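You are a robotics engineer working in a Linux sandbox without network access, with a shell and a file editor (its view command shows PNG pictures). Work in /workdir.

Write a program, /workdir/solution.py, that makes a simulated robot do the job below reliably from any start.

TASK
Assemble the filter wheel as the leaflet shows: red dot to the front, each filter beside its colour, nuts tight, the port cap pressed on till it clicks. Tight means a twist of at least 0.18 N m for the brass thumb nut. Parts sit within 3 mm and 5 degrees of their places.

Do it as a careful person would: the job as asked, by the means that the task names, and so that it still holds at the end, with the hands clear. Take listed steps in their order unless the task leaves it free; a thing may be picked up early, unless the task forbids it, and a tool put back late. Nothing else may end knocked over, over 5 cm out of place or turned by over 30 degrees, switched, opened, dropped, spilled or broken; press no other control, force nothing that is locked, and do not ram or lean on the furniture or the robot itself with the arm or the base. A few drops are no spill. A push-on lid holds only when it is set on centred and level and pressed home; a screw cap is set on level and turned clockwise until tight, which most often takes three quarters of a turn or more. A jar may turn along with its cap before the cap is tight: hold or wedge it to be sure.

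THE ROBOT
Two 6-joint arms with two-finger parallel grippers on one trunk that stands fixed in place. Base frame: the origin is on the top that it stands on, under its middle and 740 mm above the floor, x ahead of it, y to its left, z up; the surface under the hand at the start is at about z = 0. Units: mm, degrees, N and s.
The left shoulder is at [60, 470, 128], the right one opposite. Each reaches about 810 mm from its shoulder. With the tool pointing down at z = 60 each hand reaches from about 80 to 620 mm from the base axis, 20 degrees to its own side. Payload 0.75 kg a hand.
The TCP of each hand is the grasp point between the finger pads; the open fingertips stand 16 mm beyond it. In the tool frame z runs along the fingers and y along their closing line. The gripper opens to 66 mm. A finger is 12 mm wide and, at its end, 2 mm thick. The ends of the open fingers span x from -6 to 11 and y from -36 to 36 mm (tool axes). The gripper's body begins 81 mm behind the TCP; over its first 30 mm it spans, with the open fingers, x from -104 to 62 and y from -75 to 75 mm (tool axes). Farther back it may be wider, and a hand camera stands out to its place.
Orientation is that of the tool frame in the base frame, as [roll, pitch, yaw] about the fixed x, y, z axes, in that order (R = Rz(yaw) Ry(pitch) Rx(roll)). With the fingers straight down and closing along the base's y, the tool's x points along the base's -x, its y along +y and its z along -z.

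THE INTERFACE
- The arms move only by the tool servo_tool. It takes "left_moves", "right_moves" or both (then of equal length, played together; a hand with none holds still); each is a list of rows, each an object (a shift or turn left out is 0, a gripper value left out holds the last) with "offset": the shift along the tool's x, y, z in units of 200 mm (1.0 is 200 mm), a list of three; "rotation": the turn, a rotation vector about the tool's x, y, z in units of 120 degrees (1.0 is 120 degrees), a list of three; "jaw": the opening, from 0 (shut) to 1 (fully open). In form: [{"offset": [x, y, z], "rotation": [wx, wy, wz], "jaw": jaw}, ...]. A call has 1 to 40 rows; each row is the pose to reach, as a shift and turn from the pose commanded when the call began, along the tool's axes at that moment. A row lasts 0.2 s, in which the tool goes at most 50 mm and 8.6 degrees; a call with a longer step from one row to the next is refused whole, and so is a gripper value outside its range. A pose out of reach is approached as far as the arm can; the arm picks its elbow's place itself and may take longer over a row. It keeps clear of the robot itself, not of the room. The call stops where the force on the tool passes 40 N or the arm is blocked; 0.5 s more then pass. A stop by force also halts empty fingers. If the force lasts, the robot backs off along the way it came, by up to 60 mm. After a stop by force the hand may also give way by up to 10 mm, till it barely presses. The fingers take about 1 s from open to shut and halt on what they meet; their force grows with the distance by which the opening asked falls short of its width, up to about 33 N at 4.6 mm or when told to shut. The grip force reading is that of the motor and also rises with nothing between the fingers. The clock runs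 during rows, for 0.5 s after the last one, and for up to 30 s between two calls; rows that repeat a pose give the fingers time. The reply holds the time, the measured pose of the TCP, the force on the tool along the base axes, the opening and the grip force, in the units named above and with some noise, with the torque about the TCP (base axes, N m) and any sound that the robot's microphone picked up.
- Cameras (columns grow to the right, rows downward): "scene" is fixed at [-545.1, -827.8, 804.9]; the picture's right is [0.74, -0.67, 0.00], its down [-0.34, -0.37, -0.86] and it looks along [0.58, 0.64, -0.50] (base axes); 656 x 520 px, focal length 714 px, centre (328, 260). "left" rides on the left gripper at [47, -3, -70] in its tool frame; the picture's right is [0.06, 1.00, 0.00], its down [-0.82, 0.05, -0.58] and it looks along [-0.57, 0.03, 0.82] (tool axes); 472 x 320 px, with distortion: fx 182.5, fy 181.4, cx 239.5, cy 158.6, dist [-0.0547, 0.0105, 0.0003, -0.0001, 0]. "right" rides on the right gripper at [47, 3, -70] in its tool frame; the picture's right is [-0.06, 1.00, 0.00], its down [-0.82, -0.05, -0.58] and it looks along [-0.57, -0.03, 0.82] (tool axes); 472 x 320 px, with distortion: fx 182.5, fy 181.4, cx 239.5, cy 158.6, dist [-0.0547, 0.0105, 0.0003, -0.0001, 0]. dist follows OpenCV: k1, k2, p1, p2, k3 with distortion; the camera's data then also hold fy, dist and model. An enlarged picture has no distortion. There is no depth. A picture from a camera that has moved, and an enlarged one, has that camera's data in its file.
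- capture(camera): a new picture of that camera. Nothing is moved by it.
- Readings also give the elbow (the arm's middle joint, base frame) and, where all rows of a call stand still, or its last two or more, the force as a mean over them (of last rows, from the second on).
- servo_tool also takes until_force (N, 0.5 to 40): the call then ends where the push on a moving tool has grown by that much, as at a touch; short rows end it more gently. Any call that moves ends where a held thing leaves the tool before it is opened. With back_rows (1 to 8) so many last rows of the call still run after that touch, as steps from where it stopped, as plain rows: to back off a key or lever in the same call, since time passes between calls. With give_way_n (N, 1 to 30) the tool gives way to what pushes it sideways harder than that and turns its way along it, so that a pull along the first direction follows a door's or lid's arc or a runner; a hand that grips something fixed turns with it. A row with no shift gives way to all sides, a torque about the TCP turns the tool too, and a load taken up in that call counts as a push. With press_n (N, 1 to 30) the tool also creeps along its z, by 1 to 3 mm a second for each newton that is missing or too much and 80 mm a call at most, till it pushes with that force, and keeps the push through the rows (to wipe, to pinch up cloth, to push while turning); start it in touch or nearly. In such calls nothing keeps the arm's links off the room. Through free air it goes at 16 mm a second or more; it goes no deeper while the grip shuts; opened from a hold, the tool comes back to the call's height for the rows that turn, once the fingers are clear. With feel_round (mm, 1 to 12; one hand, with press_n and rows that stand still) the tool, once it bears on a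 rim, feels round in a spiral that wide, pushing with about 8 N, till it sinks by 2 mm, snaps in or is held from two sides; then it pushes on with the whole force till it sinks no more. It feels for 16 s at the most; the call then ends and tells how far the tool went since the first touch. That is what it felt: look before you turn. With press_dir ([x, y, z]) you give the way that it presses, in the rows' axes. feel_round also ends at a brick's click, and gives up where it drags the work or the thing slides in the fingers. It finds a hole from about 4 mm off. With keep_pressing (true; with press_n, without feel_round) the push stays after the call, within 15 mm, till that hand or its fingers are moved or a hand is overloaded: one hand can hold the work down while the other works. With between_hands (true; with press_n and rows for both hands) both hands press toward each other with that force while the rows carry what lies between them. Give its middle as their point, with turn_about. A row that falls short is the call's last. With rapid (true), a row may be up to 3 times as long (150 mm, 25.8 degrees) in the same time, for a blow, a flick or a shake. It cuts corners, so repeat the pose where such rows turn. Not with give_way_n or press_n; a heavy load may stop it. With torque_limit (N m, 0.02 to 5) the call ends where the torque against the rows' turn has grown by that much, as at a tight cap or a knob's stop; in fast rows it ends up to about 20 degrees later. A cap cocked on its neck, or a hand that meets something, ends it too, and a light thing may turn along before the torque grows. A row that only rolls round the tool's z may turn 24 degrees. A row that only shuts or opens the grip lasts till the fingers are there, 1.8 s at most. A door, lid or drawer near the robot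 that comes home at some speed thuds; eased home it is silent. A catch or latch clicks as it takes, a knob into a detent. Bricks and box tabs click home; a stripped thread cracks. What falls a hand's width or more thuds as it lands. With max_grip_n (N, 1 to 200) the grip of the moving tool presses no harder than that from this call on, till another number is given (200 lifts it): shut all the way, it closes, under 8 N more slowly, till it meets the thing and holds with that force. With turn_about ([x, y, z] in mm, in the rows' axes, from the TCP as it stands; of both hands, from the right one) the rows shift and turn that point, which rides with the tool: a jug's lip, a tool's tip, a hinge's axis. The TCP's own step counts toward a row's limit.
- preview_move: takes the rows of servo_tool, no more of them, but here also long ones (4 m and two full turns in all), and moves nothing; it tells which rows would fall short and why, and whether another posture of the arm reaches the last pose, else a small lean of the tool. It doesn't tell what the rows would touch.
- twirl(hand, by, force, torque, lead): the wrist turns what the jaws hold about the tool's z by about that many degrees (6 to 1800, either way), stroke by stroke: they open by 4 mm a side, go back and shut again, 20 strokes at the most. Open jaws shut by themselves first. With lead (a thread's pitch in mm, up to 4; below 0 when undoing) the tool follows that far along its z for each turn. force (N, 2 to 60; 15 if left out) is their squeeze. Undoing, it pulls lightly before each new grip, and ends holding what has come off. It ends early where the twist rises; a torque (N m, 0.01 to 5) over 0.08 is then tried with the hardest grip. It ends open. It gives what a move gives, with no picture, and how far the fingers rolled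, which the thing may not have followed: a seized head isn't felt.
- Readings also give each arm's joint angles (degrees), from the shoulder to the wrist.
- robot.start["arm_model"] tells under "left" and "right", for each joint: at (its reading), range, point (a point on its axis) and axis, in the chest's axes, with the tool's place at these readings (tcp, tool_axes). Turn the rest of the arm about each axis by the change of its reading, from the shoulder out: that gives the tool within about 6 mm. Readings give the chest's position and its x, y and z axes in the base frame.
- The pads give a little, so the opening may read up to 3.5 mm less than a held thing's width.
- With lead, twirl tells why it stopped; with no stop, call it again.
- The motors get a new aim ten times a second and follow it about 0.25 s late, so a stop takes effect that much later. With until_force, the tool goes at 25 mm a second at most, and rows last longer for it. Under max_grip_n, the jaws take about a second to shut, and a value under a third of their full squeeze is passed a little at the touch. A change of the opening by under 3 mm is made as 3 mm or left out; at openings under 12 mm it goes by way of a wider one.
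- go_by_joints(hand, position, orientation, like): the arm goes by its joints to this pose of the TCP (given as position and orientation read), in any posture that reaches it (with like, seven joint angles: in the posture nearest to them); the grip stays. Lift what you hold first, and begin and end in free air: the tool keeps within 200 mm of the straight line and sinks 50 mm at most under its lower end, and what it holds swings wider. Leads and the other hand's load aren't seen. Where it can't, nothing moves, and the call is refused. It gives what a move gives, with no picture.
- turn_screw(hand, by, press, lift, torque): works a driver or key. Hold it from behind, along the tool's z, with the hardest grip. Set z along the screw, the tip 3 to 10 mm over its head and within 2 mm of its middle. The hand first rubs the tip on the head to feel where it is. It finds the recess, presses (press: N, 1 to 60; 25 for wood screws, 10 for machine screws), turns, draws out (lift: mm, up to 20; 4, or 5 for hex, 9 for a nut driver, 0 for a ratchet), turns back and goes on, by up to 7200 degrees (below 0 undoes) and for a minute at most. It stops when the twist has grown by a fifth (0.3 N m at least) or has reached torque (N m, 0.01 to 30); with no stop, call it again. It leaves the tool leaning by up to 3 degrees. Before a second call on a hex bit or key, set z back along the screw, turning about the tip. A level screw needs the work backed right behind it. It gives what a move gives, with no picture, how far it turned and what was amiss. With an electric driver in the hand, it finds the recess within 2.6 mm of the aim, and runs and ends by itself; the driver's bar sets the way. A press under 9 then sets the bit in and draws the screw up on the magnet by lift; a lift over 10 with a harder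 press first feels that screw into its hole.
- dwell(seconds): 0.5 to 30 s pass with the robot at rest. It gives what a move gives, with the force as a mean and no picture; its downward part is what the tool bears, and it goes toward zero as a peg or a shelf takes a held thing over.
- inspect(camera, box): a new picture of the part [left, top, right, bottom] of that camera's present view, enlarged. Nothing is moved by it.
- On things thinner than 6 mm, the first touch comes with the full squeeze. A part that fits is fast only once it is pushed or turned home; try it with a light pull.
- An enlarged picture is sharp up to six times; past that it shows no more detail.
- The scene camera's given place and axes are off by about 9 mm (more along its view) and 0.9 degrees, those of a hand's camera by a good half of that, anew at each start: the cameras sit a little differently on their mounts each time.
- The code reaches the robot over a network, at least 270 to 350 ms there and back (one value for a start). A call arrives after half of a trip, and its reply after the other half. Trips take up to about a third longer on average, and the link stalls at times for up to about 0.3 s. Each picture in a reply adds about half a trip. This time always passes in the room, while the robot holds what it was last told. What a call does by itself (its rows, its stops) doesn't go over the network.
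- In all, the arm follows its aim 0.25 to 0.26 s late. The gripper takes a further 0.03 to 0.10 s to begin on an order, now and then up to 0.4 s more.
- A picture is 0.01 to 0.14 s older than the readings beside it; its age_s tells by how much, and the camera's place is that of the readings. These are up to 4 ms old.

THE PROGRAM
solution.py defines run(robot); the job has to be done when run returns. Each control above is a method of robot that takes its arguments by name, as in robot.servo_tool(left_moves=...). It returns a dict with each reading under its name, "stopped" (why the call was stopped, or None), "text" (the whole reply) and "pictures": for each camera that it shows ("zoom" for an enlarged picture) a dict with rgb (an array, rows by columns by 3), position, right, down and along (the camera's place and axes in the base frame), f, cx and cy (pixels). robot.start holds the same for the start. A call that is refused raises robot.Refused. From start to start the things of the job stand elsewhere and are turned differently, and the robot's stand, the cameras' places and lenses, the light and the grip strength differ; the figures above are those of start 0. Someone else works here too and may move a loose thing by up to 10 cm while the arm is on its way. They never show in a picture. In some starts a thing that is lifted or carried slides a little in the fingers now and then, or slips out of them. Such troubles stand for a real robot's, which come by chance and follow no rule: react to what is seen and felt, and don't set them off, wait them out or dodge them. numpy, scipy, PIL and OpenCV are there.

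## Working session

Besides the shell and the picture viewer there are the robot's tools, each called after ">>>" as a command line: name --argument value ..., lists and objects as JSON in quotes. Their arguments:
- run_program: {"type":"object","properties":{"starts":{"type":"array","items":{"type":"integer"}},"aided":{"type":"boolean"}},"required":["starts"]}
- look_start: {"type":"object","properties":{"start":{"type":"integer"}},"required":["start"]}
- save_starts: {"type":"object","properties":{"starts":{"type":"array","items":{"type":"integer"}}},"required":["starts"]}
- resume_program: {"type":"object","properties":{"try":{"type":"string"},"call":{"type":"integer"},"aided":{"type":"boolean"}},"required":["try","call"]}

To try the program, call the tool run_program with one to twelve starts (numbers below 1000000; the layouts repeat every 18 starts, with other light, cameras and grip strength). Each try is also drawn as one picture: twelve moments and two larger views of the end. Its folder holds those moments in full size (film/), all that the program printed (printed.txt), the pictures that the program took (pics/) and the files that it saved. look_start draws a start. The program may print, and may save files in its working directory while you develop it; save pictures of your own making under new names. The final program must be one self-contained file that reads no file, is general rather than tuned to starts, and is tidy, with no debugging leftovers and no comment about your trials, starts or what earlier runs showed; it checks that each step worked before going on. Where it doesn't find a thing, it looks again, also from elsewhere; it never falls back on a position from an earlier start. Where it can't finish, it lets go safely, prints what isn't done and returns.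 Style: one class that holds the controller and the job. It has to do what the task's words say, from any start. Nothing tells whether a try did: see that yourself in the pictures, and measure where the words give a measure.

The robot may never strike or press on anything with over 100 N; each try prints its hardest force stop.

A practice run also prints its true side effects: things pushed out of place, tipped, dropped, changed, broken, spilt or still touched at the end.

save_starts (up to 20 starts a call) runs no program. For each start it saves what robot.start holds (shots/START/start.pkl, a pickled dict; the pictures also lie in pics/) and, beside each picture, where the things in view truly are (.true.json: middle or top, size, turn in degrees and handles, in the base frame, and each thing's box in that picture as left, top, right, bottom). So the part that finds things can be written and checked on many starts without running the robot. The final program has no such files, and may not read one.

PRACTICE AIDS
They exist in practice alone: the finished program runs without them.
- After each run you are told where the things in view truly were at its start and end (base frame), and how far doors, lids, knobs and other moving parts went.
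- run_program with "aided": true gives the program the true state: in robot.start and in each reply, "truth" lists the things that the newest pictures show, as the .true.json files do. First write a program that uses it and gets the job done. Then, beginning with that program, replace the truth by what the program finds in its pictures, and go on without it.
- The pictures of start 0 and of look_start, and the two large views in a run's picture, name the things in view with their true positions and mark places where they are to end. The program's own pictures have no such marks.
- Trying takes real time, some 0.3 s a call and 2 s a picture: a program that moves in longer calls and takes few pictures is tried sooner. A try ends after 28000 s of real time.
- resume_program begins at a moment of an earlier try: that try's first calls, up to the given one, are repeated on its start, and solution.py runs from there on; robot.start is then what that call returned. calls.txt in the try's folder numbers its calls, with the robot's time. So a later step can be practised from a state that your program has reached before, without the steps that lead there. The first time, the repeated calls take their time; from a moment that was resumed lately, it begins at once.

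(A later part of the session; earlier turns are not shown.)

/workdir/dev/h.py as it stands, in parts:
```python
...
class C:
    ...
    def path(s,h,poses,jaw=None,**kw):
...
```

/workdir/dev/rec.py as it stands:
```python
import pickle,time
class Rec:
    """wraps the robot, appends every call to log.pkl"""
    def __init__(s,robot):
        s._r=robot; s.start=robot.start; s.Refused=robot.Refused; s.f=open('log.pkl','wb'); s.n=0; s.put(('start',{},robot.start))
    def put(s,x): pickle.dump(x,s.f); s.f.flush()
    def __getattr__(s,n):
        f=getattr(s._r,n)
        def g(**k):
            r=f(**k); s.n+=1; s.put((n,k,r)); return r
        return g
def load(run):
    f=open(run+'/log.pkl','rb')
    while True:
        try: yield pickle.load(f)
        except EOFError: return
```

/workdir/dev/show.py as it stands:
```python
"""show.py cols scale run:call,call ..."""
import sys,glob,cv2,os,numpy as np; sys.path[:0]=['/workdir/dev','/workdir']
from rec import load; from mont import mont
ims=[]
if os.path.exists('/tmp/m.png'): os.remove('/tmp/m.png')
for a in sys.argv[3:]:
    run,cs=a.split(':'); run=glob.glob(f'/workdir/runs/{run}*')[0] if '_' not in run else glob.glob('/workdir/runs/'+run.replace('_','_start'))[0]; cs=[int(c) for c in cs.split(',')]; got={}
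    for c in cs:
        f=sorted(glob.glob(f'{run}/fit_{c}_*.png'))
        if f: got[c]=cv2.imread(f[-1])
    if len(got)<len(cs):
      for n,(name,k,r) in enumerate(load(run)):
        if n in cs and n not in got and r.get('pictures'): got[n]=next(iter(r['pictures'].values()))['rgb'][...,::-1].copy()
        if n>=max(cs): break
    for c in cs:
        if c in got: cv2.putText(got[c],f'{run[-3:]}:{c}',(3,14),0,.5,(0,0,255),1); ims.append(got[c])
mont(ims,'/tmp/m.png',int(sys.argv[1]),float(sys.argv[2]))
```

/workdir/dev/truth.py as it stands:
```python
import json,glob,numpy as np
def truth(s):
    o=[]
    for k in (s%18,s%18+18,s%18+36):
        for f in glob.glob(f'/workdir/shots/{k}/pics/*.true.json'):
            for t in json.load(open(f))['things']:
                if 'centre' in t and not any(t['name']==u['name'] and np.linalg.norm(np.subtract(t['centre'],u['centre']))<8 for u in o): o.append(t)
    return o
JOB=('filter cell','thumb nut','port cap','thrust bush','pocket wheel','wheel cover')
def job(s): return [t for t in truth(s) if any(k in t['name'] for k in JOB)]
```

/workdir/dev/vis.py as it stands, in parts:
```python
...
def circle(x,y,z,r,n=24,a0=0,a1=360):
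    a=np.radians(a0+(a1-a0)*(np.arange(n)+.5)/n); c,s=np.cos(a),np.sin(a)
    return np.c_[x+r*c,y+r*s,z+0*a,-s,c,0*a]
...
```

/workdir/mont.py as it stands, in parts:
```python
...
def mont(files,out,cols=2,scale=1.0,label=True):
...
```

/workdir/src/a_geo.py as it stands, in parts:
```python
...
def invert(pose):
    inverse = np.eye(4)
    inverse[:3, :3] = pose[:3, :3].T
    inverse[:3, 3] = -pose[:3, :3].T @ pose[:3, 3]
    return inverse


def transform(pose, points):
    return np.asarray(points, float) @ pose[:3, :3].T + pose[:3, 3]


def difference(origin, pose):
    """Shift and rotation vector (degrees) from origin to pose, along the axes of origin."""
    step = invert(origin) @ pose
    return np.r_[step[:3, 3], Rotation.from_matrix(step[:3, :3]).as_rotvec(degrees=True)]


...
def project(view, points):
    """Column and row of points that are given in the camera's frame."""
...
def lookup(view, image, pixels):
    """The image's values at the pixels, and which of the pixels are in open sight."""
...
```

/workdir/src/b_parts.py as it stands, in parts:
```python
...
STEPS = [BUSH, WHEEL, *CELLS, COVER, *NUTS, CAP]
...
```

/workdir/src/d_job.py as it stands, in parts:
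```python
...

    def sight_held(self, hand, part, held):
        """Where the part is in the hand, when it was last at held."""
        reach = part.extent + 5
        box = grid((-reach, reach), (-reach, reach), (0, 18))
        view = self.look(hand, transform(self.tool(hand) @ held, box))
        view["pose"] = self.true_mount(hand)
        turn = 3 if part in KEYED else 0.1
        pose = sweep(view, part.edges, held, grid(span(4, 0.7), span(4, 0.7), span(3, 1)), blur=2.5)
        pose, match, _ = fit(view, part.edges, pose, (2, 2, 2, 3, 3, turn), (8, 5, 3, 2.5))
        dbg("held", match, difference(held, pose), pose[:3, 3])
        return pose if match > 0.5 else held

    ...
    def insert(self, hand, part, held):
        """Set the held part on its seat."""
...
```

```bash
cd /workdir && awk '/==== left nut/,0' runs/018_start111/dbg.txt | awk '/==== back nut/,/==== port/' | cut -c1-170; echo; awk '/==== blue/,0' runs/018_start117/dbg.txt | head -24 | cut -c1-170
```

```text
[738 t1266] ==== back nut
[741 t1274] examine back nut [266. 292.] no colour
[747 t1281] round [266. 292.] []
[750 t1286] examine back nut [280. 176.] no colour
[757 t1298] examine back nut [ 456. -576.] 0.29 0.28 [ 456.05 -582.64   -0.23] -0.00
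[793 t1377] examine back nut [ 454. -576.] 0.30 0.25 [ 456.2  -582.97    0.13] 0.00
[799 t1386] round [ 454. -576.] [array([ 510., -620.]), array([ 444., -618.]), array([ 508., -586.]), array([ 444., -584.])]
[803 t1393] examine back nut [ 510. -620.] 0.21 0.23 [ 522.26 -613.13   -0.27] 0.00
[810 t1406] examine back nut [ 444. -618.] 0.33 0.32 [ 451.25 -608.53   -0.74] -0.00
[817 t1419] examine back nut [ 510. -620.] 0.22 0.23 [ 522.47 -613.69   -0.32] -0.00
[823 t1429] examine back nut [ 514. -578.] 0.40 0.27 [ 518.4  -591.39   -0.4 ] -0.00
[855 t1490] examine back nut [ 456. -576.] 0.46 0.27 [ 455.87 -592.64   -0.24] -0.00
[861 t1499] round [ 456. -576.] [array([ 510., -620.]), array([ 444., -620.]), array([ 508., -586.]), array([ 442., -586.])]
[865 t1504] examine back nut [ 510. -620.] 0.37 0.34 [ 516.95 -608.59   -0.17] 0.00
[871 t1511] examine back nut [ 444. -620.] 0.29 0.26 [ 451.03 -609.57   -0.61] -0.00
[877 t1521] examine back nut [ 520. -576.] 0.44 0.34 [ 517.91 -592.74   -0.46] -0.00
[881 t1526] examine back nut [414. 366.] 0.97 0.86 [414.46 365.32   0.79] 0.00
[884 t1531] arrive [-0.42 -0.23  0.37 -0.02 -0.12  0.08]
[885 t1532] gripped 24.50
[890 t1540] held 0.87 [ 0.66 -0.48 -0.76 -0.17  0.58  0.  ] [-0.47 -0.01 19.51]
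[891 t1540] carrier base 0.76 [ 0.26 -0.27  0.12 -0.03 -0.05 -0.01]
[893 t1544] line [-0.4  -0.15  0.    0.17  0.    0.05] 4.82
[894 t1546] entered [-0.07  0.7   1.54  0.05  0.01  0.04] [-4.5, 4.9, -1.0]
[895 t1548] seated [-0.66  0.31 -5.7   0.14 -0.2   0.11] [-1.0, -1.6, 2.4] 
[900 t1555] arrive [-0.53 -0.12 -0.13  0.13  0.26 -0.17]
[904 t1565] stroke 299 [-0.46  0.09 -0.03] 0.06 24.50 [-0.13  0.74  0.24] 
[909 t1580] stroke 599 [ 0.2   0.38 -0.83] 0.06 24.10 [ 0.21  0.38 -0.25] 
[914 t1594] stroke 898 [ 0.43  0.11 -0.52] 0.04 24.80 [0.34 0.09 0.27] 
[919 t1608] stroke 1198 [0.33 0.09 0.38] 0.05 24.50 [0.32 0.29 0.96] 
[924 t1623] stroke 1497 [-0.05  0.04  0.75] -0.01 24.50 [0.22 0.27 1.46] 
[929 t1637] stroke 1797 [-0.24  0.01  1.36] 0.05 24.80 [0.1  0.46 1.85] 
[933 t1645] arrive [ 0.09 -0.32 -3.33  0.12  0.16 -0.15]
[935 t1647] arrive [ 0.21 -1.02 -3.05  0.03  0.38  0.15]
[937 t1650] arrive [ 0.34 -1.3  -2.15  0.02  0.27 -0.15]
[939 t1653] arrive [-0.   -0.34 -1.63  0.12  0.16 -0.06]
[941 t1655] arrive [-0.57  1.6   0.46  0.01 -0.14 -0.06]
[945 t1666] stroke 2096 [-0.37 -0.    0.9 ] 0.03 24.50 [0.19 0.37 1.09] 
[950 t1676] stroke 2174 [-1.38  0.17  1.17] -0.17 24.50 [ 0.11 -1.36  0.83] stopped in row 9 (left hand): the torque grew by the amount 
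[955 t1683] stroke 2193 [0.41 0.2  0.6 ] -0.17 24.50 [1.27 0.5  0.8 ] stopped in row 3 (left hand): the torque grew by the amount 
[960 t1689] stroke 2212 [1.4  0.21 0.81] -0.16 24.50 [1.26 0.5  0.92] stopped in row 3 (left hand): the torque grew by the amount 
[965 t1696] stroke 2229 [0.91 0.15 0.92] -0.14 24.50 [1.45 0.62 0.91] stopped in row 3 (left hand): the torque grew by the amount 
[970 t1702] stroke 2245 [1.01 0.16 0.91] -0.12 24.50 [1.08 0.47 0.9 ] stopped in row 3 (left hand): the torque grew by the amount 
[975 t1708] stroke 2262 [ 1.04 -0.04  1.41] -0.13 24.10 [0.53 0.11 1.29] stopped in row 3 (left hand): the torque grew by the amount 
[980 t1714] stroke 2281 [-0.06 -0.07  1.3 ] -0.15 24.50 [ 0.15 -0.05  1.29] stopped in row 3 (left hand): the torque grew by the amount 
[986 t1721] check 0.80 [-0.2   0.53 -0.21 -1.   -0.87  0.  ]
[986 t1721] ==== port cap

[270 t464] ==== blue cell
[276 t474] examine blue cell [ 182. -466.] 0.98 0.96 [ 181.44 -465.85   -1.01] 0.00
[279 t479] arrive [ -1.89   0.19 -51.58  -0.17   0.58   0.34]
[281 t482] arrive [ -2.85   0.26 -46.7   -0.28  -0.42   0.39]
[283 t484] arrive [ -3.37  -0.19 -41.89  -0.49  -0.41   0.76]
[285 t486] arrive [ -3.47  -0.19 -41.99  -0.49  -0.51   0.76]
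[287 t489] arrive [ -4.47  -0.06 -40.79  -0.49  -0.82   0.84]
[288 t490] gripped 0.00
[288 t490] TROUBLE the fingers have not got the blue cell [ 188.31 -465.52   62.98] 0.00
[294 t497] examine blue cell [ 188.31 -465.52] 0.98 0.97 [ 181.35 -465.82   -0.99] 0.00
[297 t502] arrive [ -3.31  -1.6  -42.72   0.01  -0.8   -0.14]
[299 t504] arrive [ -3.87  -2.73 -37.43   0.1   -1.     0.32]
[301 t507] arrive [ -5.57  -2.75 -33.75   0.27  -1.29  -0.21]
[303 t509] arrive [ -6.03  -4.2  -30.77   0.36  -1.58  -0.24]
[305 t512] arrive [ -6.28  -5.37 -28.27   0.36  -1.47  -0.15]
[306 t513] gripped 0.00
[306 t513] TROUBLE the fingers have not got the blue cell [ 189.54 -471.32   50.49] 0.00
[312 t520] examine blue cell [ 189.54 -471.32] 0.98 0.96 [ 181.02 -466.01   -0.84] 0.00
[315 t525] arrive [ -4.71  -2.41 -52.27   0.34  -0.59   4.32]
[317 t528] arrive [ -5.44  -4.28 -49.19   0.35  -0.98   4.79]
[319 t530] arrive [ -6.39  -5.61 -44.2    0.45  -1.27   4.76]
[321 t533] arrive [ -6.76  -6.87 -41.02   0.55  -1.45   4.73]
[323 t535] arrive [ -8.01  -7.28 -36.97   1.04  -1.74   4.5 ]
[324 t537] gripped 0.00
```

```bash
cd /workdir && python3 - <<'E'
import sys; sys.path.insert(0,'dev')
from rec import load
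import numpy as np
L=list(load('runs/018_start117'))
for n in list(range(270,292)):
    name,k,r=L[n]
    if 'right_position' in r:
        h='right' if 'right_moves' in k else 'left'
        print(n,name,h,len(k.get(h+'_moves',[])),r[h+'_position'],r[h+'_orientation'],r[h+'_ft_force'],r[h+'_joint angles'],r[h+'_elbow'])
print(L[279][2]['text'])
print(L[0][2]['arm_model']['right'])
from truth import job
for t in job(9): print(t['name'],t['centre'])
E
sed -n 1,200p runs/018_start117/calls.txt | sed -n 1,3p; cd /workdir; python3 - <<'E'
import sys; sys.path.insert(0,'dev')
from truth import job
import numpy as np
for s in range(18):
    o=[]
    for t in job(s):
        c=np.array(t['centre'])
        d=min(np.hypot(c[0]-60,c[1]-y) for y in (470,-470))
        if d<200 or np.hypot(*c[:2])<150: o.append((t['name'][:14],c[:2].round().tolist(),round(d),round(np.hypot(*c[:2]))))
    print(s,o)
E
```

```text
271 servo_tool right 4 [348.9, -122.8, 127.4] [178.5, 1.5, -148.8] [-0.3, 0.8, -3.9] [49.8, 18.7, 0.0, 84.0, 1.0, 75.5, 18.3] [158.1, -353.1, 393.0]
272 servo_tool right 2 [348.8, -122.9, 136.7] [178.5, 1.4, -148.8] [0.3, 0.1, -4.3] [49.8, 18.3, 0.0, 82.8, 1.0, 77.1, 18.3] [157.0, -355.0, 394.0]
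273 servo_tool right 15 [183.1, -462.4, 140.5] [178.1, 1.4, 179.8] [2.6, 0.6, 1.1] [0.5, -47.2, 0.0, 144.0, 1.9, 81.8, 0.4] [-119.8, -471.0, 375.9]
274 servo_tool right 4 [183.7, -462.4, 85.2] [178.4, -1.1, 178.9] [0.1, 0.4, 2.1] [0.9, -41.1, 0.0, 152.3, 1.8, 69.8, 1.4] [-92.1, -473.1, 392.9]
277 servo_tool right 2 [184.0, -462.0, 80.5] [178.5, -0.7, 178.9] [-0.7, -0.5, 2.2] [1.2, -40.8, 0.0, 153.1, 1.7, 68.4, 1.6] [-90.8, -473.0, 394.0]
278 servo_tool right 4 [184.0, -462.0, 80.5] [178.5, -0.7, 178.9] [0.4, -0.8, 3.1] [1.2, -40.8, 0.0, 153.1, 1.7, 68.4, 1.6] [-90.8, -473.0, 394.0]
279 servo_tool right 13 [185.0, -461.8, 75.7] [178.5, -0.8, 178.9] [0.3, 0.3, 3.5] [1.3, -39.9, 0.0, 153.7, 1.7, 66.9, 1.7] [-87.1, -472.9, 395.9]
280 servo_tool right 4 [185.0, -461.8, 75.7] [178.5, -0.8, 178.9] [1.2, -0.5, 2.4] [1.3, -39.9, 0.0, 153.7, 1.7, 66.9, 1.7] [-87.1, -472.9, 395.9]
281 servo_tool right 12 [186.0, -461.8, 70.8] [178.4, 0.2, 178.8] [-0.2, -1.3, 2.4] [1.2, -39.9, 0.0, 154.7, 1.8, 65.0, 1.6] [-87.1, -472.9, 395.9]
282 servo_tool right 4 [186.0, -461.8, 70.8] [178.4, 0.2, 178.8] [-0.2, -1.0, 3.8] [1.2, -39.9, 0.0, 154.7, 1.8, 65.0, 1.6] [-87.1, -472.9, 395.9]
283 servo_tool right 11 [186.6, -462.3, 66.0] [178.2, 0.2, 178.4] [3.9, 0.1, 1.0] [0.8, -39.1, 0.0, 155.4, 2.0, 63.5, 1.5] [-83.1, -472.0, 397.8]
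284 servo_tool right 4 [186.7, -462.3, 66.1] [178.2, 0.3, 178.4] [3.3, 0.3, 2.0] [0.8, -39.2, 0.0, 155.4, 2.0, 63.5, 1.5] [-83.1, -472.0, 397.8]
285 servo_tool right 10 [186.7, -462.3, 66.1] [178.2, 0.3, 178.4] [3.1, -0.7, 1.5] [0.8, -39.2, 0.0, 155.4, 2.0, 63.5, 1.5] [-83.1, -472.0, 397.8]
286 servo_tool right 4 [186.7, -462.3, 66.1] [178.2, 0.3, 178.4] [3.8, -0.5, 1.4] [0.8, -39.2, 0.0, 155.4, 2.0, 63.5, 1.5] [-83.1, -472.0, 397.8]
287 servo_tool right 10 [187.7, -462.2, 64.9] [178.2, 0.6, 178.3] [0.2, -0.1, 3.5] [0.8, -39.0, 0.0, 155.6, 2.0, 62.8, 1.5] [-82.8, -472.2, 399.1]
288 servo_tool right 1 [187.5, -461.9, 63.9] [178.2, 0.3, 178.3] [-0.6, -1.3, 1.5] [0.9, -38.8, 0.0, 155.6, 2.0, 62.8, 1.6] [-81.1, -471.9, 399.1]
289 servo_tool right 4 [189.9, -461.5, 88.5] [177.7, 1.8, 177.8] [-0.5, 0.5, -3.9] [0.3, -42.6, 0.0, 152.3, 2.4, 68.4, 1.5] [-98.9, -471.0, 389.0]
290 servo_tool right 3 [188.3, -460.9, 137.6] [177.6, 0.9, 178.3] [0.7, -0.8, -3.2] [0.4, -45.4, 0.0, 143.8, 2.4, 80.7, 1.7] [-111.9, -471.0, 381.2]
291 servo_tool right 2 [190.1, -461.2, 135.7] [178.3, -0.9, 179.7] [-2.1, -0.8, -2.7] [1.3, -43.3, 0.0, 143.2, 1.7, 81.0, 1.4] [-102.1, -474.1, 387.0]
clock: 479.2
left_position: [257.5, 431.0, 223.5]
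left_orientation: [-179.8, 0.2, 179.0]
left_ft_force: [0.4, -0.3, -2.4]
left_ft_torque: [0.02, -0.15, 0.0]
left_finger_gap: 65.9
left_gripper_force: 0.1
left_joint angles: [10.9, -30.2, 0.0, 119.1, 0.2, 91.0, 9.9]
left_elbow: [-37.0, 489.1, 417.0]
right_position: [185.0, -461.8, 75.7]
right_orientation: [178.5, -0.8, 178.9]
right_ft_force: [0.3, 0.3, 3.5]
right_ft_torque: [0.01, 0.13, -0.05]
right_finger_gap: 41.6
right_gripper_force: 0.0
right_joint angles: [1.3, -39.9, 0.0, 153.7, 1.7, 66.9, 1.7]
right_elbow: [-87.1, -472.9, 395.9]
right hand out of reach, approached as far as the arm can: row 3 (row 3: the arm would meet the robot's body; short by 7.0 mm and 0.0 degrees)
right joints allow a turn about the tool's z of: [0.0, 0.0]
chest position: [0.0, -0.0, 128.0]
chest axes: [[1.0, 0.0, 0.0], [0.0, 1.0, 0.0], [0.0, 0.0, 1.0]]
{'at': [37.36, -7.06, 0.0, 95.25, 0.13, 92.64, 37.12], 'range': [[-175.0, 175.0], [-104.0, 70.0], [0.0, 0.0], [2.0, 178.0], [-175.0, 175.0], [-105.0, 126.0], [-175.0, 175.0]], 'point': [[60.0, -470.0, -48.0], [60.0, -470.0, 0.0], [60.0, -470.0, 0.0], [77.7, -456.5, 305.1], [236.6, -335.2, 311.4], [316.0, -274.6, 314.5], [314.7, -275.3, 209.8]], 'axis': [[0.0, 0.0, 1.0], [-0.6068, 0.7949, 0.0], [0.0, 0.0, 0.0], [-0.6068, 0.7949, 0.0], [0.7945, 0.6065, 0.0316], [-0.6068, 0.7948, 0.0022], [-0.0129, -0.0071, -0.9999]], 'slides': [False, False, False, False, False, False, False], 'tcp': [313.5, -276.0, 114.8], 'tool_axes': [[-0.9999, -0.0034, 0.0121], [-0.0035, 1.0, -0.007], [-0.0121, -0.0071, -0.9999]]}
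thrust bush [127.0, -57.0, 5.0]
pocket wheel [219.0, -314.0, 11.0]
red filter cell [188.0, -190.0, 8.0]
orange filter cell [367.0, -327.0, 8.0]
yellow filter cell [557.0, -402.0, 8.0]
green filter cell [483.0, -381.0, 8.0]
teal filter cell [429.0, -150.0, 8.0]
blue filter cell [181.0, -464.0, 8.0]
purple filter cell [433.0, -271.0, 8.0]
grey filter cell [435.0, 4.0, 8.0]
clear wheel cover [226.0, 64.0, 13.0]
brass thumb nut [340.0, -17.0, 7.0]
brass thumb nut [378.0, 46.0, 7.0]
brass thumb nut [354.0, 149.0, 7.0]
port cap [418.0, 131.0, 6.0]
1 3.7 s servo_tool
2 4.0 s capture
3 6.7 s servo_tool
0 [('thrust bush', [86.0, 71.0], 400, 112)]
1 []
2 [('purple filter ', [117.0, 30.0], 444, 121)]
3 []
4 []
5 []
6 []
7 [('orange filter ', [137.0, -334.0], 156, 361), ('teal filter ce', [223.0, -368.0], 192, 430)]
8 []
9 [('thrust bush', [127.0, -57.0], 418, 139), ('blue filter ce', [181.0, -464.0], 121, 498)]
10 []
11 [('grey filter ce', [106.0, 80.0], 393, 133)]
12 [('grey filter ce', [137.0, -58.0], 419, 149)]
13 []
14 [('yellow filter ', [35.0, -90.0], 381, 97)]
15 []
16 [('purple filter ', [43.0, -95.0], 375, 104)]
17 []
```

```bash
cd /workdir && python3 dev/show.py 2 1.2 018_117:275,276 && python3 - <<'E'
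import cv2,glob
a=cv2.imread('/tmp/m.png'); b=cv2.imread(sorted(glob.glob('/workdir/shots/9/pics/*scene.png'))[0])
import numpy as np
b=cv2.resize(b,None,fx=a.shape[1]/b.shape[1],fy=a.shape[1]/b.shape[1])
cv2.imwrite('/tmp/m.png',np.vstack([a,b]))
E
```

```text
(no output)
```

View /tmp/m.png

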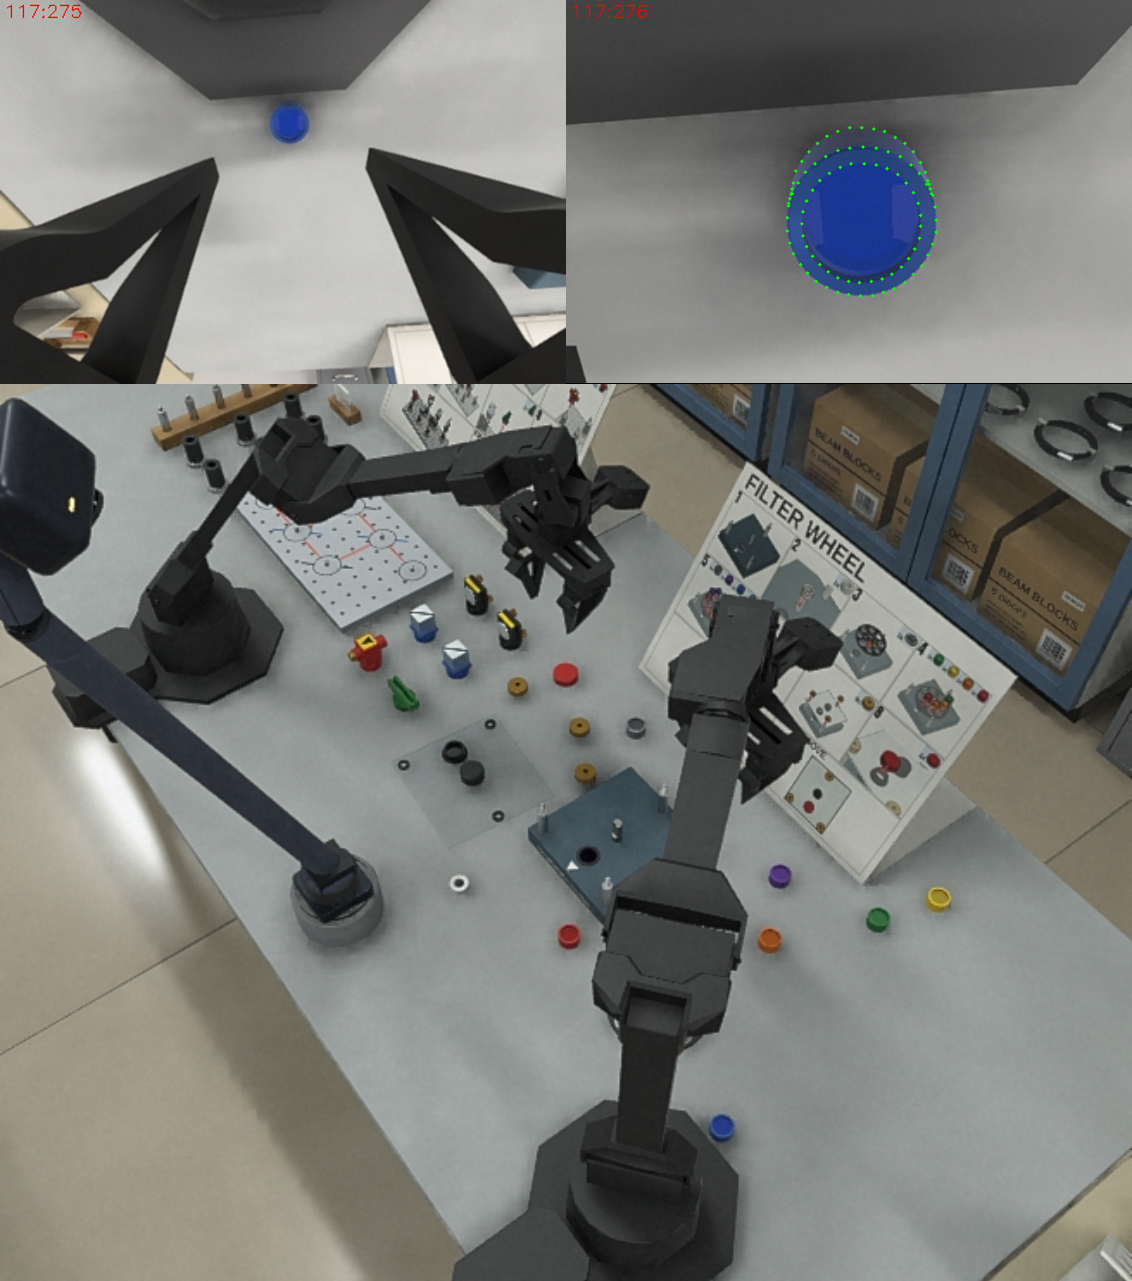

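```bash
cd /workdir && cat > dev/fits.py <<'E'
import pickle,glob,numpy as np
def fits(pattern='018_*',who=None,part=None):
    for run in sorted(glob.glob('/workdir/runs/'+pattern)):
        try: f=open(run+'/fits.pkl','rb')
        except FileNotFoundError: continue
        while True:
            try: x=pickle.load(f)
            except Exception: break
            if (who is None or x[1]==who) and (part is None or part in (x[2] or '')):
                x[3]['pixels']=x[3]['rgb'].astype(np.float32)
                yield (run.split('start')[-1],)+x
E
cat > dev/lib.py <<'E'
"""the sources without the dev footer"""
import numpy as np
np.set_printoptions(precision=2,suppress=True,linewidth=200)
exec(''.join(open(f'/workdir/src/{n}.py').read() for n in ('a_geo','b_parts','c_ctl','d_job')))
def dbg(*a): pass
PARTS={p.name:p for p in STEPS}
def overlay(view,shape,pose,label='',colour=(0,255,0),im=None):
    seen=invert(view['pose'])@pose; im=view['rgb'][...,::-1].copy() if im is None else im
    px=project(view,transform(seen,shape(invert(seen)[:3,3])[:,:3]))
    for p,c in zip(px,lookup(view,view['blind'],px)[1]):
        if c: cv2.circle(im,tuple(int(v) for v in p.round()),1,colour,-1)
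    cv2.putText(im,label,(3,14),0,.5,(0,0,255),1); return im
E
cat mont.py; python3 - <<'E'
import sys; sys.path[:0]=['dev','.']
from lib import *; from fits import fits; from mont import mont
ims=[]
for run,n,who,name,view,guess,out,loc in fits('018_start10*','sight_seated','cell'):
    ims.append(overlay(view,cell_edges,guess,f'{run}:{n} {name} {out[1]:.2f}')[:, 60:420])
mont(ims[:12],'/tmp/m.png',4,1.0)
E
grep -h -E "seated" runs/018_start1{08,09,11,15,17}/dbg.txt | awk '{gsub(/[\[\]]/," "); printf "%s ", $6}'
```

```text
import sys,cv2,numpy as np
def mont(files,out,cols=2,scale=1.0,label=True):
    ims=[cv2.imread(f) if isinstance(f,str) else f for f in files]
    if scale!=1: ims=[cv2.resize(i,None,fx=scale,fy=scale,interpolation=cv2.INTER_AREA if scale<1 else cv2.INTER_CUBIC) for i in ims]
    H=max(i.shape[0] for i in ims);W=max(i.shape[1] for i in ims)
    rows=(len(ims)+cols-1)//cols
    M=np.zeros((rows*H,cols*W,3),np.uint8)
    for k,i in enumerate(ims):
        i=i.copy()
        if label and isinstance(files[k],str): cv2.putText(i,files[k].split('/')[-1][:-4] if 'shots' not in files[k] else files[k].split('/')[1],(3,14),0,0.5,(0,0,255),1)
        M[k//cols*H:k//cols*H+i.shape[0],k%cols*W:k%cols*W+i.shape[1]]=i
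    cv2.imwrite(out,M)
if __name__=='__main__':
    mont(sys.argv[4:],sys.argv[1],int(sys.argv[2]),float(sys.argv[3]))
-0.56 -0.21 0.08 1.37 -0.02 -0.41 0.3 0.05 0.93 0.07 -0.86 -6.06 -6.22 -6.21 -5.06 -0.49 1.09 0.68 -2.25 -2.41 -2.09 0.85 0.49 0.67 0.39 -1.23 -6.17 -6.54 -6.06 -1.96 0.27 -0.37 0.73 -1.41 -2.91 -2.13 0.92 0.64 0.8 -2.23 -0.56 -5.65 -5.73 -5.7 -4.01 0.76 0.1 0.6 1.4 1.07 0.83 -1.75 -1.7 -0.43 0.37 -0.57 -5.88 -5.8 -6.01 -4.4 -0.13 0.55 0.87 1.07 0.78 1.04 0.67 
```

View /tmp/m.png

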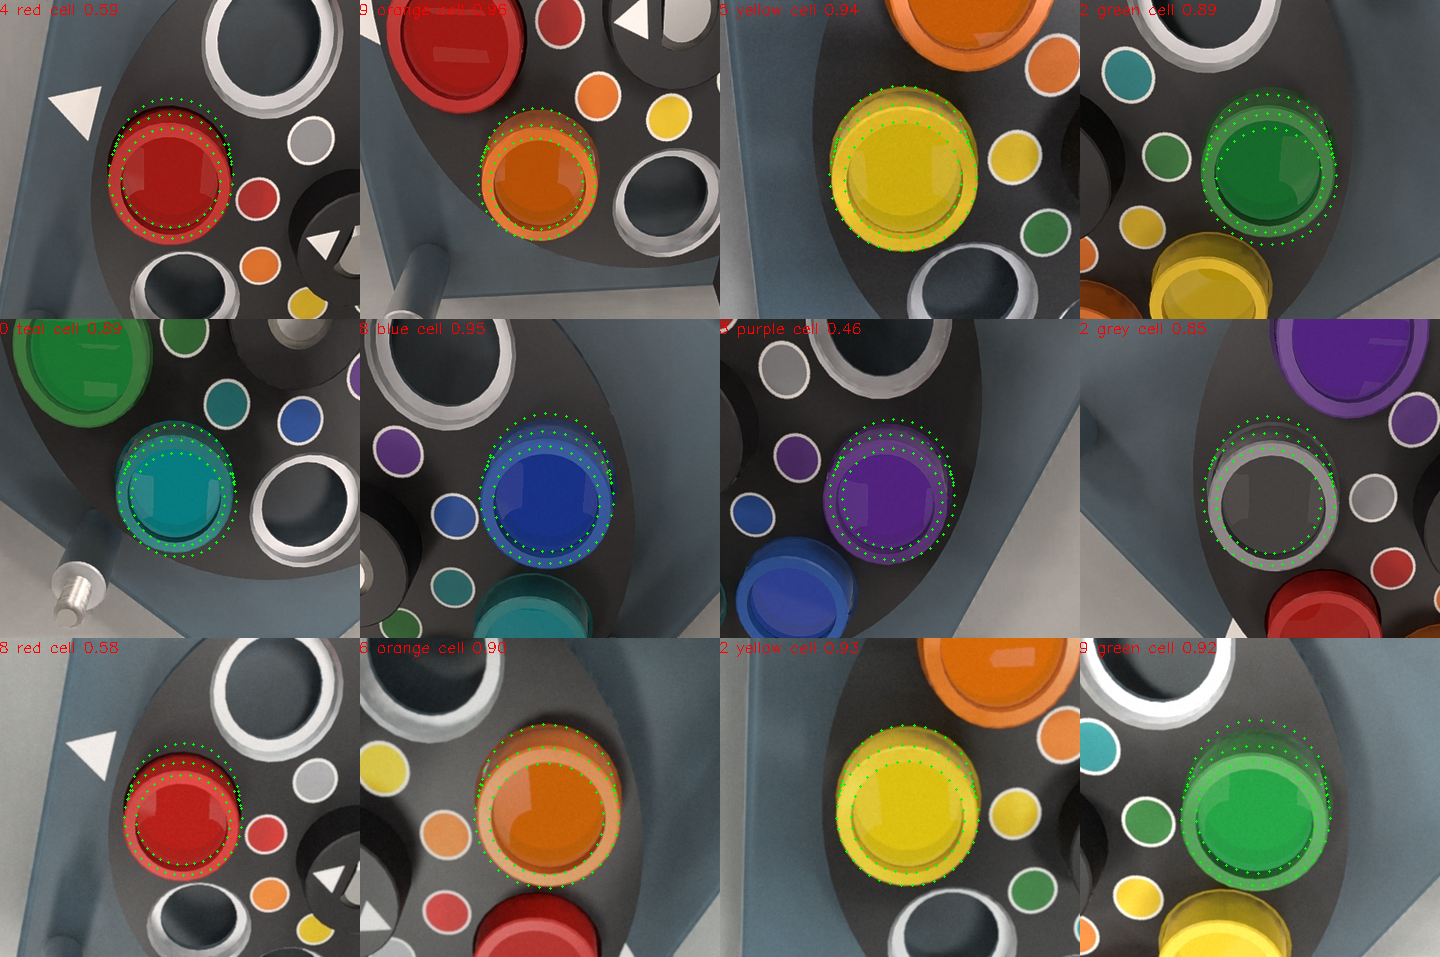

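```bash
cd /workdir && python3 - <<'E'
import sys; sys.path[:0]=['dev','.']
from lib import *; from fits import fits; from mont import mont
ims=[]
for run,n,who,name,view,guess,out,loc in fits('018_start1[01]*','sight_held','cell'):
    d=difference(loc['held'],out[0])
    if abs(d[2])>1.6 or out[1]<0.7 or len(ims)<2:
        im=overlay(view,cell_edges,loc['held'],'',(255,0,255))
        im=overlay(view,cell_edges,out[0],'',im=im)[:, 60:420].copy()
        cv2.putText(im,f'{run}:{n} {out[1]:.2f} {d[:5].round(1)}',(3,14),0,.45,(0,0,255),1)
        ims.append(im)
print(len(ims))
mont(ims[:12],'/tmp/m.png',4,1.0)
E
```

```text
9
```

View /tmp/m.png

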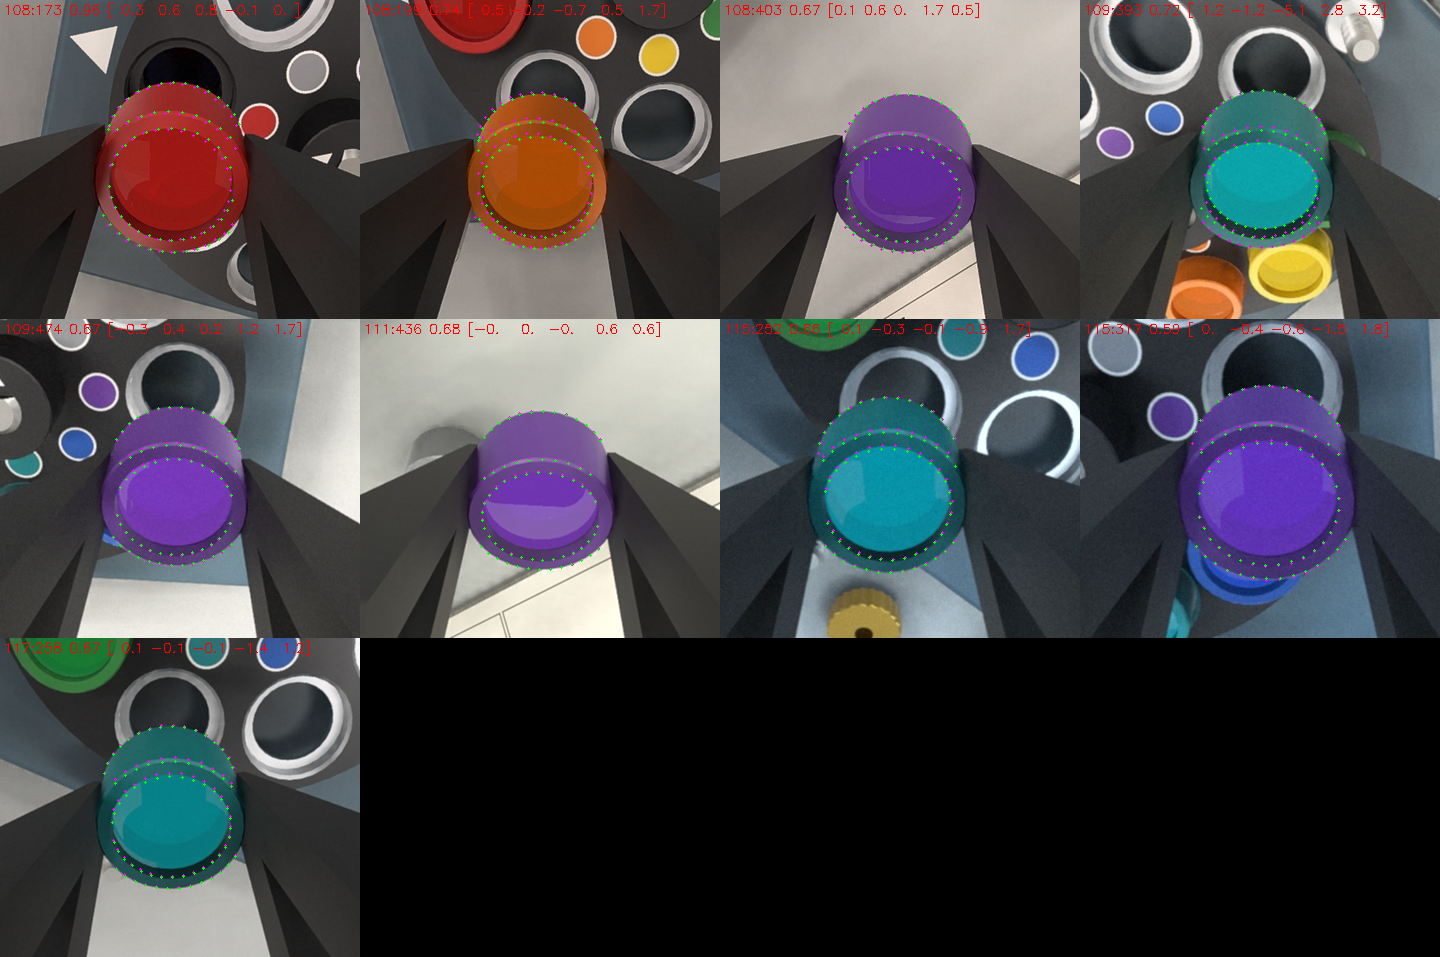

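```bash
cd /workdir && for r in 109 111 115; do awk '/==== red cell/,/==== cover/' runs/018_start$r/dbg.txt | grep -E "entered|seated|carrier" | cut -c1-120 | sed -n 1,15p; echo; done
```

```text
[256 t428] carrier wheel 0.90 [ 0.03 -0.1   0.22  0.04  0.03 -0.01]
[262 t445] entered [ 0.08 -0.23  2.1  -0.02  0.61  0.44] [-1.8, 5.5, 0.9]
[263 t446] seated [-1.53  0.24  0.68 -0.24  0.21  0.25] [0.1, -1.3, 8.5] 
[285 t480] carrier wheel 0.87 [ 1.34 -0.97 -0.09 -0.04 -0.04  2.34]
[290 t493] entered [ 0.16 -0.65  0.05  0.14 -0.11 -0.09] [2.3, 4.8, 2.4]
[291 t495] seated [-0.14 -0.5  -2.25  0.14 -0.11 -0.08] [0.2, 2.3, 7.4] 
[312 t524] carrier wheel 0.93 [-0.13 -0.4   0.1   0.01  0.09 -0.04]
[316 t533] entered [ 0.57 -0.81 -1.15  0.09  0.    0.06] [-5.6, -10.9, -1.1]
[317 t535] seated [-0.07  0.19 -2.41 -0.21 -0.19  0.1 ] [1.8, 3.9, 2.7] 
[339 t568] carrier wheel 0.88 [ 0.18  0.25 -0.1   0.02 -0.14  0.31]
[343 t578] entered [ 0.39  0.6   0.12 -0.34  0.03 -0.33] [-0.2, -0.5, 2.1]
[344 t579] seated [-0.13  0.27 -2.09 -0.44  0.03 -0.32] [0.2, -0.3, 11.2] 
[394 t660] carrier wheel 0.91 [ 0.   -1.28  0.31 -0.   -0.09 -1.67]
[399 t673] entered [-0.05 -0.47  0.48 -0.23 -0.04  0.46] [-0.5, -0.2, 1.9]
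[400 t674] seated [ 0.09 -1.49  0.85 -0.33 -0.05  0.38] [0.0, -0.4, 3.7] 

[193 t324] carrier wheel 0.92 [ 0.2   0.31 -0.31 -0.03  0.11 -0.02]
[197 t333] entered [ 0.2  -0.13  2.69 -0.05  0.37  0.04] [-2.1, 2.5, 1.1]
[198 t335] seated [-0.6   0.25  0.73 -0.27 -0.02 -0.  ] [-0.4, -0.8, 6.3] 
[220 t368] carrier wheel 0.91 [ 0.39 -0.94  0.36 -0.04  0.01  0.92]
[224 t377] entered [ 0.65 -0.01  3.58 -0.09  0.05  0.07] [1.7, 2.9, -0.2]
[225 t379] seated [ 0.35 -0.37 -1.41  0.   -0.05  0.06] [1.5, 1.1, 2.0] 
[246 t408] carrier wheel 0.89 [ 0.62 -0.23 -0.5   0.   -0.01  1.42]
[251 t421] entered [-0.76  0.72 -0.71 -0.07  0.05 -0.23] [-5.0, -11.0, -1.8]
[252 t422] seated [-2.08  0.94 -2.91 -0.08 -0.15 -0.16] [1.5, 1.3, 9.4] 
[298 t493] carrier wheel 0.89 [ 1.88  2.32  0.07 -0.01 -0.02  3.02]
[301 t499] entered [-0.42  0.33 -1.34 -0.42 -0.16  0.09] [-0.9, 0.2, 2.6]
[302 t501] seated [-0.39  0.5  -2.13 -0.53 -0.15  0.16] [1.2, -1.8, 8.6] 
[357 t591] carrier wheel 0.88 [ 0.26 -1.53  0.33 -0.01 -0.03 -1.52]
[362 t604] entered [ 0.11 -0.18  2.03  0.19 -0.03  0.15] [-3.8, 5.0, 0.6]
[363 t605] seated [ 0.61 -1.23  0.92  0.4  -0.05  0.23] [1.7, -2.8, 7.1] 

[147 t250] carrier wheel 0.93 [ 0.1   0.17 -0.45  0.05  0.04  0.05]
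[150 t257] entered [-0.66 -0.33  0.77 -0.1   0.15  0.26] [-0.5, -0.6, 2.1]
[151 t258] seated [-1.31 -0.53  0.6  -0.07 -0.15  0.23] [-0.6, 1.8, 6.4] 
[172 t288] carrier wheel 0.87 [-1.65  1.76  0.3  -0.03  0.1  -2.91]
[176 t298] entered [ 0.58 -0.11  4.57 -0.28  0.32  0.28] [-0.7, -2.3, 1.3]
[177 t300] seated [-0.26 -0.44  1.4  -0.07  0.15  0.51] [0.1, -1.4, 11.4] 
[198 t330] carrier wheel 0.93 [-0.56 -0.4   0.12  0.08  0.01 -0.55]
[202 t339] entered [-0.82 -0.03  2.7   0.26 -0.34  0.22] [-2.0, -3.8, 0.5]
[203 t341] seated [-1.3  -0.36  1.07  0.28 -0.56  0.27] [0.4, -0.3, 5.5] 
[226 t371] carrier wheel 0.84 [1.39 1.48 0.04 0.1  0.12 2.38]
[231 t385] entered [-0.88 -0.07  1.21 -0.01 -0.29 -0.18] [-0.4, -0.9, 2.5]
[232 t386] seated [-1.69 -0.85  0.83  0.01 -0.5  -0.22] [-0.3, 0.3, 3.5] 
[253 t416] carrier wheel 0.85 [ 0.12  2.68  0.26 -0.05 -0.11  3.96]
[257 t426] entered [-0.45  0.05 -0.26 -0.09 -0.18 -0.07] [-1.9, -3.4, 1.0]
[258 t428] seated [-0.47 -0.19 -1.75 -0.16 -0.38  0.09] [-1.7, -1.4, 5.7] 
```

```bash
cd /workdir && ls runs/018_start109 | grep -v -E "^fit_|^state_"; for r in 109 111; do awk '/==== red cell/,/==== cover/' runs/018_start$r/dbg.txt | grep -E "held|seated|check|====" | cut -c1-120 | sed -n 1,21p; echo; done; python3 - <<'E'
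import sys; sys.path.insert(0,'dev')
from rec import load
L=list(load('runs/018_start109'))
for n in list(range(289,295))+list(range(342,348)):
    name,k,r=L[n]
    if 'right_position' in r:
        h='right' if 'right_moves' in k else 'left'
        print(n,name,h,len(k.get(h+'_moves',[])),r[h+'_position'],r[h+'_orientation'],r[h+'_ft_force'],r[h+'_joint angles'],r[h+'_finger_gap'])
E
```

```text
calls.txt
dbg.txt
film
film.png
fits.pkl
log.pkl
pics
printed.txt
solution.py
[195 t334] ==== red cell
[230 t387] held 0.87 [ 0.05 -0.27  0.21  0.03 -0.   -0.  ] [ 2.27 -0.06 21.99]
[255 t428] held 0.87 [-0.14  0.27  0.83  0.23  0.2  -0.  ] [ 1.92  0.09 22.33]
[263 t446] seated [-1.53  0.24  0.68 -0.24  0.21  0.25] [0.1, -1.3, 8.5] 
[268 t452] check 0.58 [ 0.99 -1.5   1.74 -8.75 -7.37 -0.  ]
[268 t452] ==== orange cell
[284 t480] held 0.74 [-0.1  -0.12  0.23 -0.97  1.2   0.  ] [ 3.14  0.08 23.2 ]
[291 t495] seated [-0.14 -0.5  -2.25  0.14 -0.11 -0.08] [0.2, 2.3, 7.4] 
[296 t500] check 0.90 [-0.3  -0.07 -0.4   0.19  0.14 -0.  ]
[296 t500] ==== yellow cell
[311 t524] held 0.93 [ 0.14 -0.11 -0.16 -0.09 -0.09  0.  ] [ 2.7  -0.17 23.89]
[317 t535] seated [-0.07  0.19 -2.41 -0.21 -0.19  0.1 ] [1.8, 3.9, 2.7] 
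[322 t540] check 0.93 [ 0.07  0.14 -0.28  0.08  0.03 -0.  ]
[322 t540] ==== green cell
[338 t568] held 0.90 [ 0.09  0.91  0.81 -0.08 -0.18  0.  ] [ 2.42  0.1  22.21]
[344 t579] seated [-0.13  0.27 -2.09 -0.44  0.03 -0.32] [0.2, -0.3, 11.2] 
[349 t584] check 0.92 [-0.05 -1.35 -0.27 -0.37 -0.39  0.  ]
[349 t584] ==== teal cell
[366 t615] held 0.76 [ 0.06 -0.11  0.04 -0.62 -0.4   0.  ] [ 2.82 -0.14 22.51]
[393 t660] held 0.72 [ 1.25 -1.19 -5.1   2.79  3.16  0.  ] [ 0.34 -0.06 28.15]
[400 t674] seated [ 0.09 -1.49  0.85 -0.33 -0.05  0.38] [0.0, -0.4, 3.7] 

[177 t303] ==== red cell
[192 t324] held 0.88 [-0.04 -0.09  0.29  0.16  0.15  0.  ] [ 2.87 -0.23 24.79]
[198 t335] seated [-0.6   0.25  0.73 -0.27 -0.02 -0.  ] [-0.4, -0.8, 6.3] 
[203 t340] check 0.95 [ 0.85 -0.83 -0.44 -0.6  -0.12  0.  ]
[203 t340] ==== orange cell
[219 t368] held 0.93 [ 0.14  0.54 -0.09  0.15  0.23 -0.  ] [ 2.04 -0.02 23.9 ]
[225 t379] seated [ 0.35 -0.37 -1.41  0.   -0.05  0.06] [1.5, 1.1, 2.0] 
[230 t384] check 0.89 [ 0.02 -1.16 -0.36 -0.36  0.16 -0.  ]
[230 t384] ==== yellow cell
[245 t408] held 0.86 [ 0.35  0.26 -0.37 -0.23  0.15  0.  ] [ 2.49 -0.05 23.83]
[252 t422] seated [-2.08  0.94 -2.91 -0.08 -0.15 -0.16] [1.5, 1.3, 9.4] 
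[257 t428] check 0.66 [ 1.01  0.95  4.49  8.1  -8.65  0.  ]
[257 t428] ==== green cell
[272 t451] held 0.83 [ 0.08  0.02 -0.48 -0.27  0.23 -0.  ] [ 2.03 -0.11 24.63]
[297 t493] held 0.82 [ 0.04 -0.09  0.11  0.1  -0.15 -0.  ] [ 2.29 -0.02 22.28]
[302 t501] seated [-0.39  0.5  -2.13 -0.53 -0.15  0.16] [1.2, -1.8, 8.6] 
[307 t506] check 0.96 [ 1.04 -1.06 -0.22 -0.47 -0.48  0.  ]
[307 t506] ==== teal cell
[327 t543] held 0.90 [-0.16  0.05 -0.43  0.04  0.25 -0.  ] [ 2.46 -0.17 23.57]
[356 t591] held 0.74 [ 0.05 -0.06 -0.7   1.87  1.33  0.  ] [ 2.14 -0.06 24.64]
[363 t605] seated [ 0.61 -1.23  0.92  0.4  -0.05  0.23] [1.7, -2.8, 7.1] 

289 servo_tool right 13 [280.8, 38.9, 65.0] [179.8, -1.6, -56.3] [1.8, 5.2, 0.2] [67.0, 46.8, 0.0, 48.1, -1.2, 86.2, -56.7] 23.8
290 servo_tool right 5 [281.3, 39.0, 65.1] [180.0, -1.6, -56.2] [2.3, 4.8, 2.4] [67.0, 46.8, 0.0, 48.1, -1.4, 86.1, -56.7] 23.8
291 servo_tool right 4 [281.0, 39.1, 62.2] [180.0, -1.6, -56.2] [0.2, 2.3, 7.4] [67.0, 46.8, 0.0, 48.6, -1.4, 85.5, -56.7] 23.8
292 servo_tool right 1 [280.5, 38.3, 62.9] [179.7, -1.8, -56.2] [-0.9, -2.4, -2.0] [67.0, 46.8, 0.0, 48.5, -1.4, 86.0, -56.7] 23.8
293 servo_tool right 1 [280.5, 38.3, 62.9] [179.7, -1.8, -56.2] [0.0, 0.0, -0.7] [67.0, 46.8, 0.0, 48.5, -1.4, 86.0, -56.7] 32.9
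294 servo_tool right 5 [281.0, 38.4, 83.3] [179.4, -1.9, -56.1] [-0.3, -0.6, -3.4] [67.0, 47.0, 0.0, 44.3, -1.3, 90.4, -56.9] 32.9
342 servo_tool left 13 [334.0, 45.5, 72.0] [179.7, 0.9, 36.2] [0.3, 0.6, -1.0] [56.8, 33.1, 0.0, 71.4, 0.9, 75.1, -87.2] 23.8
343 servo_tool left 5 [333.9, 45.9, 64.2] [-179.7, 0.9, 36.2] [-0.2, -0.5, 2.1] [56.8, 33.9, 0.0, 71.5, 0.9, 74.9, -87.2] 23.8
344 servo_tool left 4 [333.3, 45.9, 61.2] [-179.8, 0.9, 36.2] [0.2, -0.3, 11.2] [56.9, 33.9, 0.0, 72.1, 0.9, 74.2, -87.2] 23.8
345 servo_tool left 1 [332.8, 46.0, 59.4] [-179.6, 0.9, 36.2] [1.0, -0.1, -1.4] [56.9, 34.1, 0.0, 72.2, 0.9, 74.0, -87.2] 23.8
346 servo_tool left 1 [332.7, 46.0, 59.4] [-179.6, 0.9, 36.2] [2.5, -4.4, -0.9] [56.9, 34.1, 0.0, 72.2, 0.9, 74.0, -87.2] 32.9
347 servo_tool left 5 [333.0, 45.6, 78.8] [-179.2, 0.8, 36.2] [0.3, -1.7, -3.9] [56.9, 33.3, 0.0, 69.6, 0.8, 77.8, -87.1] 32.9
```

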